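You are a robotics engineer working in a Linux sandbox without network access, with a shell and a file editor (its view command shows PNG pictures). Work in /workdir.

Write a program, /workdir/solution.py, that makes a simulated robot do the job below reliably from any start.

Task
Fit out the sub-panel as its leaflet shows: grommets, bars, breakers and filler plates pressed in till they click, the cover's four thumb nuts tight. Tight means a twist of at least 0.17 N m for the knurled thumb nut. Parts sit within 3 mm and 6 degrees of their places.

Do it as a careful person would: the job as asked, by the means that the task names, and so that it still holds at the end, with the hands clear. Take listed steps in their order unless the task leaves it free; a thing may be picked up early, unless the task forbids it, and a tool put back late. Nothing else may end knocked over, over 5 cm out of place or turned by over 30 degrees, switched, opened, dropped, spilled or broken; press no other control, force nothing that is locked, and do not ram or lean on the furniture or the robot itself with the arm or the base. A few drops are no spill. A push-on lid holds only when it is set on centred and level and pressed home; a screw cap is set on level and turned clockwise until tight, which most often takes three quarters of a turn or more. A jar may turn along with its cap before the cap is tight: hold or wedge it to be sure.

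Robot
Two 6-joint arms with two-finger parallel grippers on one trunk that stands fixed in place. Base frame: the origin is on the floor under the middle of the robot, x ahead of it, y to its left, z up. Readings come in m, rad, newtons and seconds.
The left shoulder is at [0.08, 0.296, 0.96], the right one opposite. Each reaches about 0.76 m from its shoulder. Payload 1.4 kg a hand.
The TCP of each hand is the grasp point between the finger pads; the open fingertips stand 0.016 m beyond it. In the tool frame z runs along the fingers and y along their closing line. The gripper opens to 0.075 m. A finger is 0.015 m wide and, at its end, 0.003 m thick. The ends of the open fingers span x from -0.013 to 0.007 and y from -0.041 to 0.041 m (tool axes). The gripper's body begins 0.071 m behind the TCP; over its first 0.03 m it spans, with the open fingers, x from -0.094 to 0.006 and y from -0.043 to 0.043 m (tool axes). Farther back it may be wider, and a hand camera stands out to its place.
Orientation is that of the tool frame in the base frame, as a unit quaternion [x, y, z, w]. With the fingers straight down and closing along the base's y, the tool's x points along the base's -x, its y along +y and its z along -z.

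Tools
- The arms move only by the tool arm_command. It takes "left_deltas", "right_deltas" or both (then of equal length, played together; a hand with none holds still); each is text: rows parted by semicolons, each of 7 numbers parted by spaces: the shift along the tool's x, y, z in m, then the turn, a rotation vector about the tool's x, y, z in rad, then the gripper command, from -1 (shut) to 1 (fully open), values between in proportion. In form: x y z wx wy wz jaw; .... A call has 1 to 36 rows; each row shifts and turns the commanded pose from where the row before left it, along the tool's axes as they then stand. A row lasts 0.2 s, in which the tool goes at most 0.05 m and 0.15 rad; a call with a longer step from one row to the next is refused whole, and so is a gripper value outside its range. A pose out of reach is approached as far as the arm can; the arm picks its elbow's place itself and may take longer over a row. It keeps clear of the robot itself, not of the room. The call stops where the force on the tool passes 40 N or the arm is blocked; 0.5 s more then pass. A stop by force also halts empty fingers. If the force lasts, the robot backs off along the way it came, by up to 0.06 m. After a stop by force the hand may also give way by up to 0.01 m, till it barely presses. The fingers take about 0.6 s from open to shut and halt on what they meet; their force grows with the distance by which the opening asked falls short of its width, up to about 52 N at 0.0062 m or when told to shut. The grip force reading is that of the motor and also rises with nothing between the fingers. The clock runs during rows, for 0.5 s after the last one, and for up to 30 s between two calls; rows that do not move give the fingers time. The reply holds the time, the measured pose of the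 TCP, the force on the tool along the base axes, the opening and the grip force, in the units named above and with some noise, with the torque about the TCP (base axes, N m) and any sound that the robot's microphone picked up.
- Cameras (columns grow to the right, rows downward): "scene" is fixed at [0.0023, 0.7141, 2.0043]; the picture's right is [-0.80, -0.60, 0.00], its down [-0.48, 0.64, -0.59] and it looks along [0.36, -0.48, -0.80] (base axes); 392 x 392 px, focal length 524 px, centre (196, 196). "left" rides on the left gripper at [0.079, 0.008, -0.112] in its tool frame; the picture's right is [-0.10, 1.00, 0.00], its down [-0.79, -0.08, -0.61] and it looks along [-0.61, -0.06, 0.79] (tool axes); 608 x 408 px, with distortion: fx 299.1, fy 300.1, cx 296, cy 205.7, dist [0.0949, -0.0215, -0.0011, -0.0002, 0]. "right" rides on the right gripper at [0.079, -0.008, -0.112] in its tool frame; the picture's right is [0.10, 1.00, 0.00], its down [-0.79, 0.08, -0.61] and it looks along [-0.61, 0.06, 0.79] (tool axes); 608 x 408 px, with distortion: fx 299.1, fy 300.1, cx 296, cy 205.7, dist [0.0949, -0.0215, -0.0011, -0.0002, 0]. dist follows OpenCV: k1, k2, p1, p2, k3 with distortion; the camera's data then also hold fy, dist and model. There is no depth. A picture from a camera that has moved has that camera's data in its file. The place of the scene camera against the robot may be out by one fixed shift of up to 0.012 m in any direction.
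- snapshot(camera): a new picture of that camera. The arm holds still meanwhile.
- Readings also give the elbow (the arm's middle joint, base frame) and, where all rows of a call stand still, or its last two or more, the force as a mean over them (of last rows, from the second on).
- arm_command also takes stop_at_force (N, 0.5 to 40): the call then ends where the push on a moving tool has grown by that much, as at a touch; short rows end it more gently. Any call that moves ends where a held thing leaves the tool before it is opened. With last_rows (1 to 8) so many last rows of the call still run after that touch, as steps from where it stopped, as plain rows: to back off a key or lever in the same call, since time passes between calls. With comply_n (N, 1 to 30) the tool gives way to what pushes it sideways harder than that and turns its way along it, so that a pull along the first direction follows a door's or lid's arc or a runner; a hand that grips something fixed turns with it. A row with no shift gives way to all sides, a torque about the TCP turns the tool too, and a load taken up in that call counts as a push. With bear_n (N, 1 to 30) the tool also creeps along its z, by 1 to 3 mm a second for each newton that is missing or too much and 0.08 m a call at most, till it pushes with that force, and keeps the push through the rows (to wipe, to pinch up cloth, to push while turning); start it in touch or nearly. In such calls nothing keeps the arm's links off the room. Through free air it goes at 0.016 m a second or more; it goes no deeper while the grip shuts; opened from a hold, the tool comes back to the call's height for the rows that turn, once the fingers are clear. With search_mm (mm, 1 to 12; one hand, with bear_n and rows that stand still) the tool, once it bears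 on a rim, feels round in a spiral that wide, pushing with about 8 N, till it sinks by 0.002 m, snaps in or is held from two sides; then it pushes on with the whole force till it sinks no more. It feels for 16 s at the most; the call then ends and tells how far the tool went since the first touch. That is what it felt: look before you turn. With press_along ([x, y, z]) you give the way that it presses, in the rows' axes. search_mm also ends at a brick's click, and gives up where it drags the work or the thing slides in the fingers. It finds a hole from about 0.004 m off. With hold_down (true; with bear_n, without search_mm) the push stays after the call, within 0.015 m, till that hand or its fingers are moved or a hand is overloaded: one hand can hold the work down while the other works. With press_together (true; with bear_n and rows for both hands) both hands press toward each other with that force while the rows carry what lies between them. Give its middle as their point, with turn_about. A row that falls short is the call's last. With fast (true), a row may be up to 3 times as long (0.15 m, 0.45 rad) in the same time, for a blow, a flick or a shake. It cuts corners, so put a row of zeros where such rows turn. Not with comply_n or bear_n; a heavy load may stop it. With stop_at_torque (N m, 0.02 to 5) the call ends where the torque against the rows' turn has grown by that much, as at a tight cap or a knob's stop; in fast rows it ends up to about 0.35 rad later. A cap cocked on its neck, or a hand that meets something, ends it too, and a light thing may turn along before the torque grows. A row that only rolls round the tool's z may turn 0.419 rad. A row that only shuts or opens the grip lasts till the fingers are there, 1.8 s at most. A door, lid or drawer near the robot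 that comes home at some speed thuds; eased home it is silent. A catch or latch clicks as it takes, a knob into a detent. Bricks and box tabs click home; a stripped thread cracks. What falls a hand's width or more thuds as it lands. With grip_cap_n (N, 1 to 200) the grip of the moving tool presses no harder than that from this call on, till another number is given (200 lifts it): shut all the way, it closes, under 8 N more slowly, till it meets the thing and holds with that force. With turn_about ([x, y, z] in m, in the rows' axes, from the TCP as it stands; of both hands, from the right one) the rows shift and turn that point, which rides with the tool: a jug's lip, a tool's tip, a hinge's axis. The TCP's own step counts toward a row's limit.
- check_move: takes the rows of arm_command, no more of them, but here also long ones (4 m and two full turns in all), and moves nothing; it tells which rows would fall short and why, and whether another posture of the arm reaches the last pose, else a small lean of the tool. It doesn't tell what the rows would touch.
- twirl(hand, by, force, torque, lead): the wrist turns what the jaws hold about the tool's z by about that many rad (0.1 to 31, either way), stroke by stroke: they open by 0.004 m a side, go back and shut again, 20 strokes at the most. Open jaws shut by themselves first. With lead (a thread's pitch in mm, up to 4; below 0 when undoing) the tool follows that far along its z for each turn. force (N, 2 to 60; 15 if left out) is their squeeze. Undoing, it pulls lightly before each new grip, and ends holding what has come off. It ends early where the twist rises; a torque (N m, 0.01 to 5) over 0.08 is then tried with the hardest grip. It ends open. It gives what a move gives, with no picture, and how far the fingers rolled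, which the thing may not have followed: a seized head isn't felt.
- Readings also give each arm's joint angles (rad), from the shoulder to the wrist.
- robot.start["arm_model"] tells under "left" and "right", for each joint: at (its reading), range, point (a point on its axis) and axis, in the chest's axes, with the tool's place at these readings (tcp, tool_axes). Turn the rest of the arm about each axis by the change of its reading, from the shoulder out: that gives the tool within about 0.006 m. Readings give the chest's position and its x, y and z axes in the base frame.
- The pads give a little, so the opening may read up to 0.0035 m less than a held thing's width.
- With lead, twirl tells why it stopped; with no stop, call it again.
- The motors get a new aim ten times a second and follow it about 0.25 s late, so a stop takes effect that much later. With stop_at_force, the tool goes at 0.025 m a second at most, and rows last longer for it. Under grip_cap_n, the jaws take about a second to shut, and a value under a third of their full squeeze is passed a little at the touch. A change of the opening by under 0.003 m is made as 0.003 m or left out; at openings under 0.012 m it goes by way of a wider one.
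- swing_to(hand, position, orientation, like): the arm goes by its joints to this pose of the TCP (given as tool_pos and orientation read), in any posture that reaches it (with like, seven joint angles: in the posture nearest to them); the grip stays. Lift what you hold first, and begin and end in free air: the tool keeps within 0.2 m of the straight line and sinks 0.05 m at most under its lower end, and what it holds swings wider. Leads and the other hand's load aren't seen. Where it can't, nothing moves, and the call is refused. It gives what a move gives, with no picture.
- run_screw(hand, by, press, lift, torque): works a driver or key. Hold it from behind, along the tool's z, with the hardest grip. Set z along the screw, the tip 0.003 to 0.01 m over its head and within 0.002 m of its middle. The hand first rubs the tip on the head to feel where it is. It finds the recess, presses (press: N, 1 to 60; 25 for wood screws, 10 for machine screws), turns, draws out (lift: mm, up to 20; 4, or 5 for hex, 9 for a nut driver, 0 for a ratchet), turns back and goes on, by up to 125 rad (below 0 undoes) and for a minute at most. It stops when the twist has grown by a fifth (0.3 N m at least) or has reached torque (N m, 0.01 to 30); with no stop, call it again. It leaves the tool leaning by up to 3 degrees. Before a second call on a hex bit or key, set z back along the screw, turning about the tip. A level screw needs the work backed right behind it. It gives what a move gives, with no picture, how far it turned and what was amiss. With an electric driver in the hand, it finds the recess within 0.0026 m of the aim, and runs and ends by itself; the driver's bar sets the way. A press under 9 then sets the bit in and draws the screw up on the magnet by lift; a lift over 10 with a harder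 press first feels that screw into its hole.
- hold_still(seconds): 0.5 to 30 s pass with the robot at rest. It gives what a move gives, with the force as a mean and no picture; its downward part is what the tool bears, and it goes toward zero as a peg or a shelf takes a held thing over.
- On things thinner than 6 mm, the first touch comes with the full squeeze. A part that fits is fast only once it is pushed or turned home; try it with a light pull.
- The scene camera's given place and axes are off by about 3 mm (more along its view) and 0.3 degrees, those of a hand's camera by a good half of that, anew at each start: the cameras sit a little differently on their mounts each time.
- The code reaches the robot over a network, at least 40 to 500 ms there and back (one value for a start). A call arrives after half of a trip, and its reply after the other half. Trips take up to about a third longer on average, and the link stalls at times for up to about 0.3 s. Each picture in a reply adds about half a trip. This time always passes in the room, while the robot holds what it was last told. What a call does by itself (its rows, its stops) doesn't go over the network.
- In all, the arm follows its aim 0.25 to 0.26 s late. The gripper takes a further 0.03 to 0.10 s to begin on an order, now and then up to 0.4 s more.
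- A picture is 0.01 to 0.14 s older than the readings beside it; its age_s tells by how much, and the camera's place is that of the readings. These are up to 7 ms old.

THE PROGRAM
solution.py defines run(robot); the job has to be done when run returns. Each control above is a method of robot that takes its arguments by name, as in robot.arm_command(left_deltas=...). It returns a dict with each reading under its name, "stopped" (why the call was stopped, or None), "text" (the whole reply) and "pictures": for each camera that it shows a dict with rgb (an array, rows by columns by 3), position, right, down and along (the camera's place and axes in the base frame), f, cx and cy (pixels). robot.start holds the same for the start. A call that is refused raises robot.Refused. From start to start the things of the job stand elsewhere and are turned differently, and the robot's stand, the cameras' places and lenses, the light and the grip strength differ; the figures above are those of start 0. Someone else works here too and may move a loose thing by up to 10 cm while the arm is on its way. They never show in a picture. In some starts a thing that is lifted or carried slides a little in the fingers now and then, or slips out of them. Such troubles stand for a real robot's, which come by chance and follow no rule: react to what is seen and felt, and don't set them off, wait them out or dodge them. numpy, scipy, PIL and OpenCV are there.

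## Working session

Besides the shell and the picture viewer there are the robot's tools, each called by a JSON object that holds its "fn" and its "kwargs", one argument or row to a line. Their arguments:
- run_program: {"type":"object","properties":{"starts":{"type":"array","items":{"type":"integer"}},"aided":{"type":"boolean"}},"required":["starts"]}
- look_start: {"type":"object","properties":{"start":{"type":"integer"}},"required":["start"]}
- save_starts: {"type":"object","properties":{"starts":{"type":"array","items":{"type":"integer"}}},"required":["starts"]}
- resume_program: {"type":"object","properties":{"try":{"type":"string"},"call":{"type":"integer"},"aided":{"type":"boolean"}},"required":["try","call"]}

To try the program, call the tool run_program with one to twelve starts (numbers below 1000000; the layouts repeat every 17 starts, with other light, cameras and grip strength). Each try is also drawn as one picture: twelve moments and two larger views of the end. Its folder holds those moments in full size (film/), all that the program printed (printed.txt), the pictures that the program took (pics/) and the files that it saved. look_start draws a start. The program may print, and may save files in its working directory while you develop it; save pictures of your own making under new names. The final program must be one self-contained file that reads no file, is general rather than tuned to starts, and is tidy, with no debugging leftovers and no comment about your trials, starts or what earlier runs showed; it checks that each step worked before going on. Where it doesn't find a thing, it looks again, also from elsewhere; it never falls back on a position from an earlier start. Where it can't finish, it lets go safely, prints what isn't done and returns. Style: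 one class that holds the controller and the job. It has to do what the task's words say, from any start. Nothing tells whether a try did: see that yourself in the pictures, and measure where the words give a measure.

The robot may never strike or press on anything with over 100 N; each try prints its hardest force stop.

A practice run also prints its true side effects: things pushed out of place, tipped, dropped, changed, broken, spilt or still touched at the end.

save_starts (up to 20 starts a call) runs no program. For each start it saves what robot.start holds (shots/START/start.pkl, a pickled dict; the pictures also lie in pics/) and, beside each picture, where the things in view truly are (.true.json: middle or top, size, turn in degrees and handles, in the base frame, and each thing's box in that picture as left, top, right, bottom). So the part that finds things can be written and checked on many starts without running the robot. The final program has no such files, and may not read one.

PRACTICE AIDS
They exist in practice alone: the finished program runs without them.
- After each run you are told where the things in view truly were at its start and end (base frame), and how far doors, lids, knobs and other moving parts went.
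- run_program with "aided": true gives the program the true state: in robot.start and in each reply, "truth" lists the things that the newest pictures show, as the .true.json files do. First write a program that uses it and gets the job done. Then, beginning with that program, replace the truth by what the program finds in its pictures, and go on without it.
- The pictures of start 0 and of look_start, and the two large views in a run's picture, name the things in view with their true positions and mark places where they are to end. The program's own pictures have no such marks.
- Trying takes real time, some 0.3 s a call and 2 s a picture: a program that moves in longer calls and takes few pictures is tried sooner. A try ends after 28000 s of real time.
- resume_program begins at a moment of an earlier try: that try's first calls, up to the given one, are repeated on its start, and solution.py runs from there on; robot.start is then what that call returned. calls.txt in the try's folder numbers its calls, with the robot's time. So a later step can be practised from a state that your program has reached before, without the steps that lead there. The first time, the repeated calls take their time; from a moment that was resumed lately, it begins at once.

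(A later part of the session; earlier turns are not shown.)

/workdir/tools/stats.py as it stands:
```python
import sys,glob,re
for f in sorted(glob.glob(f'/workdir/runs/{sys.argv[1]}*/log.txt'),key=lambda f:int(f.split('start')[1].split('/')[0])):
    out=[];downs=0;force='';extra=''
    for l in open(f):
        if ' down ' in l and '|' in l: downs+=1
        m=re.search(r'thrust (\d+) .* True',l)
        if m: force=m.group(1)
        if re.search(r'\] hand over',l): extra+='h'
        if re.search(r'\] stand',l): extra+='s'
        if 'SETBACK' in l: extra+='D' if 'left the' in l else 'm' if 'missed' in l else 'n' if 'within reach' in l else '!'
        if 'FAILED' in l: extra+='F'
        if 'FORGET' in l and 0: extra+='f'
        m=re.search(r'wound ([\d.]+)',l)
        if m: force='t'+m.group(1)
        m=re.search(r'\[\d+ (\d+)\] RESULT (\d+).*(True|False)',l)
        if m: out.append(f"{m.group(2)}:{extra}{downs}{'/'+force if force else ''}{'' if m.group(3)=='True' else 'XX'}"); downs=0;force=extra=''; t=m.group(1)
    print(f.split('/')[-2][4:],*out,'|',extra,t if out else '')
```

```bash
cd /workdir && ls && wc -l src/* && python3 tools/stats.py 037 2>&1 | head -120
```

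```text
data
pics
runs
shots
solution.py
src
src_bak_0440
src_bak_0720
start0
tools
v
   170 src/a_geom.py
   313 src/b_vision.py
    82 src/c_models.py
   156 src/d_parts.py
   160 src/e_job.py
   202 src/f_motion.py
   179 src/g_find.py
   130 src/h_plan.py
   290 src/i_act.py
   204 src/j_seat.py
    82 src/k_run.py
  1968 total
start29 0:FsF22/20 1:F10/20 2:1/14 3:!nh11/20 4:h!h!!h!h!!h1/14 5:h1/20 6:1/20 7:h1/20 8:hF9/22 9:h1/14 10:hFF11/20 11:h1/20 12:1 13:!1/t6.1 |  4556
start30 0:1/14 1:1/20 2:n1/14 3:h1/25 4:!!n!h1/20 5:h1/20 6:s1/14 7:h1/20 8:nnnnnnn0XX 9:2/14 10:h1/25 11:h1/20 12:2 13:1/t6.2 14:m3/t6.4 15:2/t6.1 16:1/t6.2 17:s2/30 18:s1/20 |  4463
start31 0:FF24/14 1:1/14 2:1/25 3:nnnnnnn0XX 4:nmnnnn1/14 5:h1/20 6:s1/20 7:h1/25 8:h1/20 9:h1/14 10:h1/20 11:nnnnnnn0XX |  3796
start32 0:!1/14 1:!F10/14 2:nF10/20 3:1/20 4:hFFFFF54/20 5:1/20 6:1/14 7:1/14 8:h1/20 9:h2/14 10:hDh1/25 11:h1/14 12:smmmmmmm0XX |  3940
start33 0:FF!sFF43/25 1:!!!!!!n0XX 2:n!nn!!!0XX |  4723
start35 0:1/14 1:1/20 2:1/20 3:h1/20 4:h1/20 5:h1/20 6:h1/14 7:hh1/20 8:hFF!FF!F16XX |  2005
start36 0:Fs11/20 1:m1/14 2:1/20 3:mh1/20 4:h!!!!4/14 5:h1/20 6:1/20 7:h1/20 8:snn!nn!n0XX 9:n1/14 10:h1/14 11:s1/14 12:1 13:1/t6.1 14:1/t6.3 15:!1/t6.1 16:1/t6.6 17:s1/20 18:sm2/20 |  4246
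start39 0:1/14 1:4/20 2:!1/14 3:h1/20 4:hmhmhFFFm!33XX 5:h1/20 6:h1/20 7:hh1/20 8:snnDnnnn0XX |  2398
```

```bash
cd /workdir && cat src/e_job.py src/f_motion.py
```

```text
# ---------------------------------------------------------------- the controller and the job

# An arm's reading errors: its base (shift, turn), its joints' zeros, its camera's mount (shift, turn).
ERROR_MEAN = np.r_[0, 0, 0, 0, -0.016, 0, 0, 0.01, 0.015, -0.017, np.zeros(8)]
ERROR_SPREAD = np.r_[[0.002] * 3, 0.006, 0.008, 0.003, 0.015, 0.012, 0.015, 0.05, 0.04, 0.04, [0.002] * 3, [0.004] * 3]
BACKLASH = 0.0022
SPRINGS = np.array([80, 80, 80, 10, 10, 10])
STICTION = np.array([3.3, 13.5, 4.5, 5, 5.5, 4]) / 1000
FLEX = 0.075
TIGHT = 0.26
SWAY = 3.5
FULL_OPENING = 0.075
SURVEY = [(0, 0.16, 1.0, 0), (0, 0.3, 1.02, 10), (5, 0.36, 1.04, 25), (-20, 0.34, 1.04, 25), (-22, 0.2, 1.0, 3)]
NUDGES = 0.0013 * np.array([(0, 0), (1, 0), (-1, 0), (0, 1), (0, -1), (2, 1), (-2, -1), (-2, 1), (2, -1)])
ATTITUDES = Rotation.random(700, random_state=0).as_rotvec()


class Setback(Exception):
    """A step did not go as planned."""


class NoWay(Setback):
    """No part is known that could be brought to its seat."""


class Job:
    def __init__(self, robot):
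        self.robot, self.reading = robot, robot.start
        self.hands = [self.new_hand(name, side) for name, side in (('left', 1), ('right', -1))]
        self.panel, self.sightings, self.parts, self.bounds, self.area, self.meetings = None, [], [], [], None, None
        self.clicked, self.random, self.mishaps, self.lost = False, np.random.default_rng(0), 0, None

    # ------------------------------------------------------------ readings and calibration

    def new_hand(self, name, side):
        arm = arm_geometry(self.reading['arm_model'][name], np.array([0, 0, 0.96]))
        hand = NS(name=name, side=side, arm=arm, errors=ERROR_MEAN.copy(), play=0.0, q=None, jaw=1.0, held=None,
                  grip=None, astray=False, bias=np.zeros(6), strain=np.zeros(6), mount_fits=[])
        self.read(hand)
        hand.aim = hand.q.copy()
        hand.mount = inv(forward(arm, hand.q)) @ develop(self.reading['pictures'][name]).read
        return hand

    def read(self, hand):
        """The joints' readings are coarse: sharpen them with the reading of the tool's pose."""
        r, arm = {key[len(hand.name) + 1:]: v for key, v in self.reading.items() if key.startswith(hand.name)}, hand.arm
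        q = (np.array(r['joint angles'])[JOINTS] - arm.zero) * arm.sign
        back = inv(forward(arm, q))
        weight = 1 / np.repeat([1.2e-4, 1e-3], 3)
        J = twist(back @ forward(arm, q + 1e-4 * np.eye(6))).T * 1e4 * weight[:, None]
        miss = twist(back @ frame(r['tool_pos'], Rotation.from_quat(r['orientation']).as_rotvec())) * weight
        q += np.linalg.solve(J.T @ J + np.eye(6) / 4e-4 ** 2, J.T @ miss)
        if hand.q is not None:
            hand.play = np.clip(hand.play + hand.q[0] - q[0], -BACKLASH, BACKLASH)
        hand.q, hand.width, hand.force, hand.moment = q, r['width'], np.array(r['force']), np.array(r['moment'])

    @staticmethod
    def base_of(hand, errors):
        return hand.arm.shifts[0] @ untwist(errors[:6]) @ inv(hand.arm.shifts[0])

    def tool(self, hand, q=None, play=None, errors=None):
        """Where the tool truly is at these readings."""
        q, errors = hand.q - hand.strain if q is None else q, hand.errors if errors is None else errors
        play = np.multiply.outer(hand.play if play is None else play, np.eye(6)[0])
        return self.base_of(hand, errors) @ forward(hand.arm, q + errors[6:12] + sag(hand.arm, q) + play)

    def joints(self, hand, T):
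        """The readings at which the tool truly is at T."""
        q = inverse(hand.arm, inv(self.base_of(hand, hand.errors)) @ T)
        return q - hand.errors[6:12] - sag(hand.arm, q)

    def other(self, hand):
        return self.hands[hand is self.hands[0]]

    @staticmethod
    def limbs(hand, q=None):
        frames = link_frames(hand.arm, hand.q if q is None else q)
        return [(model, frames[joint]) for joint, model in LIMBS.items()]

    def arm_shapes(self, hand, q=None):
        return self.limbs(hand, q) + hand_shapes(hand.width, self.tool(hand, q))

    def camera_mount(self, hand, errors=None):
        return hand.mount @ untwist((hand.errors if errors is None else errors)[12:])

    def view_of(self, hand, picture):
        view = develop(picture)
        view.hand, view.play, view.width = hand, hand.play, hand.width
        view.q = inverse(hand.arm, view.read @ inv(hand.mount)) - hand.strain
        back = inv(self.locate(view).pose)
        robot = [(model, back @ T) for model, T in self.limbs(hand) + self.arm_shapes(self.other(hand)) + [(TRUNK, np.eye(4))]]
        hit = cast(hand_shapes(hand.width, inv(self.camera_mount(hand)), PALM) + robot, rays_at(view, coarse_pixels(view)))
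        blocked = (hit.thing >= 0).reshape(-1, len(range(0, view.size[0], COARSE))).astype(np.uint8)
        view.whole = view.valid
        view.valid = view.whole & (cv2.dilate(cv2.resize(blocked, view.size), np.ones((9, 9))) == 0)
        return view

    def locate(self, view):
        view.pose = self.tool(view.hand, view.q, view.play) @ self.camera_mount(view.hand)
        return view

    def sight_panel(self, view, found):
        """Keep a fit of the panel for the calibration; a little is allowed for what the arm's model lacks."""
        loose = np.linalg.inv(found.info + stiffness(1, 1)) + np.linalg.inv(stiffness(4e-4, 0.0015))
        self.sightings.append(NS(hand=view.hand, q=view.q, play=view.play, back=inv(found.T),
                                 root=np.linalg.cholesky(np.linalg.inv(loose)).T))

    def calibrate(self):
        """Fit the panel's place and both arms' reading errors to all sightings of the panel."""
        stacks = [[np.array([getattr(s, key) for s in self.sightings if s.hand is hand])
                   for key in ('q', 'play', 'back', 'root')] for hand in self.hands]

        def place(x):
            return frame((x[0], x[1], TABLE_Z + PANEL_HEIGHT / 1000), (0, 0, x[2]))

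        def misses(x):
            errors = x[3:].reshape(2, -1)
            out = [((errors - ERROR_MEAN) / ERROR_SPREAD).ravel()]
            for hand, e, (q, play, back, root) in zip(self.hands, errors, stacks):
                out += [m.root @ twist(m.back @ inv(self.camera_mount(hand, e))) for m in hand.mount_fits]
                if len(q):
                    seen = inv(self.tool(hand, q, play, e) @ self.camera_mount(hand, e)) @ place(x)
                    out.append(np.einsum('nij,nj->ni', root, twist(back @ seen)).ravel())
            return np.concatenate(out)

        start = np.r_[twist(self.panel)[[0, 1, 5]], self.hands[0].errors, self.hands[1].errors]
        x = settle_fit(misses, start, len(start) - 3)
        self.panel = place(x)
        self.hands[0].errors, self.hands[1].errors = x[3:].reshape(2, -1)
        self.misses = misses(x)  #dbg

    def fit_mount(self, view):
        """The open fingers in a picture tell how the camera sits on the hand."""
        hand = view.hand
        pair = shape([solid('hand', put(T, s.pts) * 1000, step=2)
                      for model, T in hand_shapes(view.width)[:2] for s in model.solids[:2]])
        lower = NS(**{**vars(view), 'valid': view.whole & (np.arange(view.size[1]) < view.centre[1] + 90)[:, None]})
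        found = fit(lower, pair, inv(hand.mount), prior=stiffness(0.02, 0.004), reaches=(5, 3, 2))
        if found and found.score > 0.4:
            loose = np.linalg.inv(found.info + stiffness(0.02, 0.004)) + np.linalg.inv(stiffness(4e-4, 0.002))
            hand.mount_fits.append(NS(back=inv(found.T), root=np.linalg.cholesky(np.linalg.inv(loose)).T))

    # ------------------------------------------------------------ finding the panel

    def spot_panel(self, view):
        """Search one view for the panel, by its colours and then by its edges."""
        view.suits = rate_paints(view)
        explain(view, [(TABLE, frame((0, 0, TABLE_Z)))])
        trials = grid(np.arange(0.25, 0.76, 0.025), np.arange(-0.4, 0.41, 0.025), np.radians(np.arange(-150, -29, 12)))
        poses = flat_poses(trials, TABLE_Z + PANEL_HEIGHT / 1000)
        gain, area = np.hstack([gains(view, PANEL_DOTS, some) for some in np.array_split(poses, 50)])
        if area[gain.argmax()] < 15000:
            return None
        T = inv(view.pose) @ poses[gain.argmax()]
        for span, count, blur in (((0.045, 0.045, 0.21), (17, 17, 11), 2.5), ((0.008, 0.008, 0.04), (7, 7, 7), 1.5)):
            poses = T @ flat_poses(grid(*[np.linspace(-1, 1, n) for n in count]) * span, 0)
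            T = poses[edge_gains(view, outline(view, PANEL, T), poses, blur).argmax()]
        view.coarse, view.best = T, (gain.max(), area[gain.argmax()])  #dbg
        found = fit(view, PANEL, T, reaches=(10, 8, 6, 4, 3, 2, 1.5))
        return found if found and found.score > 0.45 and found.count > 400 else None

    # ------------------------------------------------------------ moving

    def hear(self, reply):
        self.reading = reply
        self.clicked |= 'snap' in reply.get('heard', '')
        for hand in self.hands:
            self.read(hand)
        odd = {k: v for k, v in self.reading.items() if not k.startswith(('left_', 'right_', 'chest', 'left joints', 'right joints', 'stops so')) and k not in ('time', 'text', 'pictures', 'truth') and v}  #dbg
        if odd: log('   reply:', odd.get('stopped', '')[:70], odd.get('heard', ''), [k for k in odd if not k.startswith(('stopped', 'heard'))] or '')  #dbg

    def command(self, hand, rows, **options):
        text = ';'.join(' '.join(f'{v:.6f}' for v in (*row, hand.jaw)) for row in rows)
        self.hear(self.robot.arm_command(**{hand.name + '_deltas': text}, **options))
        short = [text for key, text in self.reading.items() if 'out of reach' in key]
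        if self.reading['stopped'] or short:
            hand.aim, hand.astray, hand.strain = hand.q + hand.bias, True, np.zeros(6)
            raise Setback(self.reading['stopped'] or short[0])

    def send(self, hand, aims, **options):
        """Command a list of postures, one a row unless that is too long a step."""
        aims = np.vstack([hand.aim, np.clip(aims, *(hand.arm.limits + (0.02, -0.02)).T)])
        while (rows := self.rows(hand, aims, 0.048, 0.146)).max() > 1:
            aims = np.vstack([aims[0], *(np.linspace(a, b, 2 + int(n))[1:] for a, b, n in zip(aims, aims[1:], rows))])
        for i in range(1, len(aims), 36):
            poses = forward(hand.arm, np.vstack([hand.aim, aims[i:i + 36]]))
            self.command(hand, twist(inv(poses[:-1]) @ poses[1:]), **options)
            hand.aim = aims[i:i + 36][-1]
            self.check_hold(hand)

    @staticmethod
    def rows(hand, postures, shift, turn):
        """How many rows of this size it takes from each posture to the next."""
        poses = forward(hand.arm, postures)
        moves = twist(inv(poses[:-1]) @ poses[1:])
        return np.maximum(norm(moves[:, :3]) / shift, norm(moves[:, 3:]) / turn)

    def glide(self, hand, postures, step=0.04, **options):
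        """Aim through these postures, easing in and out; after a long way, give the links time to catch up."""
        knots = np.vstack([hand.aim, postures])
        fine = np.vstack([np.linspace(a, b, 12, endpoint=False) for a, b in zip(knots, knots[1:])] + [knots[-1]])
        swing = np.abs(np.diff(fine[:, :3], axis=0)).max(1)
        rows = np.r_[0, np.cumsum(np.maximum(self.rows(hand, fine, step, min(0.13, 5 * step)), swing / 0.11) + 1e-9)]
        count = int(np.ceil(rows[-1])) + (2 if rows[-1] > 1 else 0)
        pace = np.minimum(np.minimum(np.arange(count), np.arange(count)[::-1]) + 0.7, 2.2)
        times = np.cumsum(np.r_[pace, np.zeros(min(5, int(swing.sum() / 0.1)))]) / pace.sum() * rows[-1]
        self.send(hand, np.array([np.interp(times, rows, column) for column in fine.T]).T, **options)

    def set_jaw(self, hand, width, **options):
        hand.jaw = float(np.clip(2 * width / FULL_OPENING - 1, -1, 1))
        self.send(hand, [hand.aim], **options)

    def snapshot(self, hand):
        return self.view_of(hand, self.robot.snapshot(camera=hand.name)['pictures'][hand.name])

    def rates(self, hand, q, point=(0, 0, 0)):
        """Shift of a point of the tool, and its turn, per turn of each joint (base axes)."""
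        F = link_frames(hand.arm, q)
        axes = np.array([F[j][:3, AXES[j]] for j in range(6)])
        return np.c_[np.cross(axes, put(F[6], point) - np.array([T[:3, 3] for T in F[:6]])), axes].T

    def friction(self, hand, q):
        """How far each joint's aim has to lead before it moves."""
        return STICTION * (1, 2 * norm(forward(hand.arm, q)[:2, 3] - hand.arm.links[0, :2]), 1, 1, 1, 1)

    def move(self, hand, postures, step=0.04, free=True, **options):
        """Bring the readings along these postures, allowing for the joints' friction; in free air, learn their sag."""
        knots = np.vstack([hand.q - hand.strain, postures])
        way, friction = np.tanh(np.diff(knots, axis=0) / 0.0015), self.friction(hand, knots[-1])
        hand.strain = np.zeros(6)
        self.glide(hand, knots + hand.bias + friction * np.vstack([way[:1], way]), step, **options)
        if free:
            lag = hand.aim - hand.q
            hand.bias += 0.5 * (lag - friction * way[-1] - hand.bias) * (np.abs(knots[-1] - knots[-2]) > 0.0015)
            hand.bias = hand.bias.clip(lag - friction - 0.004, lag + friction + 0.004).clip(-0.025, 0.025)

    def slide(self, hand, T, step=0.012, free=True):
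        """Take the tool to T in a straight line."""
        here = self.tool(hand)
        way = twist(inv(here) @ T)
        shares = np.linspace(0, 1, 2 + int(norm(way[:3]) / 0.02 + norm(way[3:]) / 0.1))[1:, None]
        self.move(hand, self.joints(hand, here @ untwist(shares * way)), step, free)

    def miss(self, hand, T, point=PAD):
        return put(self.tool(hand), point) - put(T, point)

    def correct(self, hand, T, point, spare=0.002, free=True):
        """One step toward T that leaves small errors of height and turn alone, since chasing them only adds jitter."""
        here, miss = self.tool(hand), self.miss(hand, T, point)
        turn, pivot = twist(T @ inv(here))[3:], put(here, point)
        shift = miss.clip(-spare, spare) * UP - miss
        self.slide(hand, frame(pivot + shift, turn - turn.clip(-0.008, 0.008)) @ frame(-pivot) @ here, 0.006, free)

    def settle(self, hand, T, within=0.001, point=PAD, tries=8, spare=0.002):
        """Correct till a point of the tool is where it should be."""
        trace = []  #dbg
        for _ in range(tries):
            miss = self.miss(hand, T, point)
            trace.append(f'{norm(miss[:2]) * 1000:.1f}/{miss[Z] * 1000:.0f}')  #dbg
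            if norm(miss[:2]) < within and abs(miss[Z]) < spare:
                break
            self.correct(hand, T, point, spare / 2)
        log('   settle', *trace, (self.miss(hand, T, point) * 1000).round(1))  #dbg

    def press(self, hand, T, forces, point):
        """Push with these forces, one a row, at a point of the tool that is kept over its place at T."""
        q = self.joints(hand, lifted(T, self.miss(hand, T, point)[Z]))
        push = forces @ self.rates(hand, q, point)[:3] / SPRINGS
        self.send(hand, q + hand.bias + (1 + FLEX) * push + self.friction(hand, q) * np.tanh(push / 0.004))
        hand.strain = FLEX * push[-1]

    def way_out(self, hand, T):
        """Poses on the roomiest straight way from T: where the hand first comes clear of things, and a little farther."""
        angles, lengths = np.radians(np.arange(-80, 81, 16)), np.arange(0.005, 0.1, 0.005)
        ways = np.vstack([UP, np.c_[np.sin(angles), 0 * angles, -np.cos(angles)] @ T[:3, :3].T])
        tools = frame(ways[:, None] * lengths[:, None]) @ T
        postures = self.joints(hand, tools.reshape(-1, 4, 4))
        room = self.room_along(hand, postures).clip(max=0.009)
        room = np.minimum(room, (slack(hand.arm, postures) - 0.03) / 3).reshape(len(ways), -1)
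        ends = (room >= room.max(1, keepdims=True) - 0.001).argmax(1)
        merit = [np.r_[r[:end + 1], np.full(8, r[end])][:8].mean() + r[:end + 1].min() / 2 - 0.02 * lengths[end] for r, end in zip(room, ends)]
        k = np.argmax(merit + (0.03 if hand.held else 0.0008) * ways[:, Z] - 0.0008 * ways @ T[:3, Z])
        farther = ends[k] + np.cumprod(room[k, ends[k] + 1:ends[k] + 4] > room[k, ends[k]] - 0.002).sum()
        return tools[k, ends[k]], tools[k, farther]

    def raised(self, hand, T, height):
        """The posture at a height over T, or as high as the arm can go there."""
        postures = self.joints(hand, lifted(T, np.linspace(height, 0, 9)))
        return postures[np.minimum(slack(hand.arm, postures), 0.03).argmax()]

    def withdraw(self, hand):
        if hand.astray:
            self.regain(hand)
        self.slide(hand, self.way_out(hand, self.tool(hand))[1])

    def reach(self, hand, T):
        """Bring the open fingers round a part."""
        near, far = self.way_out(hand, T)
        if norm(self.miss(hand, far)) > 0.03:
            self.travel(hand, self.joints(hand, far))
        for goal, within, tries in ((near, 0.0015, 8), (T, 0.0013, 4)):
            self.slide(hand, goal)
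            self.settle(hand, goal, within, tries=tries)

    def regain(self, hand, rise=0.0):
        """After a halt the commanded pose is not known exactly: command one outright."""
        T = lifted(forward(hand.arm, hand.q + hand.bias), rise)
        if slack(hand.arm, inverse(hand.arm, T)) < 0.02:
            T = forward(hand.arm, hand.q + 0.1 * (self.home(hand) - hand.q))
        try:
            self.hear(self.robot.swing_to(hand=hand.name, position=T[:3, 3].tolist(), like=self.reading[hand.name + '_joint angles'],
                                          orientation=Rotation.from_matrix(T[:3, :3]).as_quat().tolist()))
        except self.robot.Refused as refusal:
            log('   regain refused', refusal)  #dbg
            return
        hand.astray = bool(self.reading['stopped'])
        hand.aim = hand.q + hand.bias if hand.astray else inverse(hand.arm, T)
        log('   regain', ((hand.aim - hand.q) * 1000).round(), self.reading['stopped'])  #dbg

    @staticmethod
    def limb_room(hand, postures, things):
        frames = link_frames(hand.arm, postures)
        return gaps(things, np.concatenate([put(frames[j], pts) for j, pts in LIMB_POINTS.items()], -2), 0.07).min(-1) - 0.038

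    def room_along(self, hand, postures):
        """The room that the arm and what it holds have at each posture."""
        tools, things = self.tool(hand, postures), self.obstacles(hand.held) + self.arm_shapes(self.other(hand))
        room = hand_room(things, tools, max(hand.width, (hand.jaw + 1) / 2 * FULL_OPENING))
        if hand.held:
            room = np.minimum(room, gaps(things, put(tools @ inv(hand.grip.tool), hand.held.kind.skin)).min(-1))
        return np.minimum(room, self.limb_room(hand, postures, things))

    def travel(self, hand, goal):
        """Go to a posture by the simplest way that is clear."""
        if hand.astray:
            self.regain(hand)
        if self.room_along(hand, hand.q[None])[0] < 0.005:
            self.withdraw(hand)
        rise, home = np.array([0, -0.12, 0, 0.12, 0, 0]), self.home(hand)
        ends = np.minimum(self.room_along(hand, np.array([hand.q, goal])), 0.016)
        ways = [[hand.q + a * rise, *via, goal + b * rise, goal] for via in ([], [home], [np.r_[goal[0], home[1:]]])
                for a, b in ((0, 0), (1, 1), (2, 1), (1, 2), (2, 2), (3, 3), (4, 4))]
        best = NS(room=-1)
        for way in ways:
            knots = np.vstack([hand.q, np.clip(way, *(hand.arm.limits + (0.03, -0.03)).T)])
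            path = np.vstack([np.linspace(a, b, 1 + int(np.abs(b - a).max() / 0.03), endpoint=False) for a, b in zip(knots, knots[1:])])
            far = np.min([np.abs(path - q).max(1) / 0.1 + end / 0.016 for q, end in zip((hand.q, goal), ends)], 0).clip(0, 1)
            room = (self.room_along(hand, path) - 0.013 * far).min()
            if room > best.room:
                best = NS(room=room, way=knots[1:][norm(np.diff(knots, axis=0)) > 0])
            if room > 0:
                break
        log(f'   travel {hand.name} way {ways.index(way) if False else len(best.way)} room {best.room * 1000:.0f} ends', (ends * 1000).round())  #dbg
        if len(best.way):
            self.move(hand, best.way)

    def home(self, hand):
        return self.joints(hand, aimed((0.22, 0.3 * hand.side, 1.0), 0, 0))

    def rest(self, hand):
        if np.abs(hand.q - self.home(hand)).max() > 0.1:
            self.travel(hand, self.home(hand))
```

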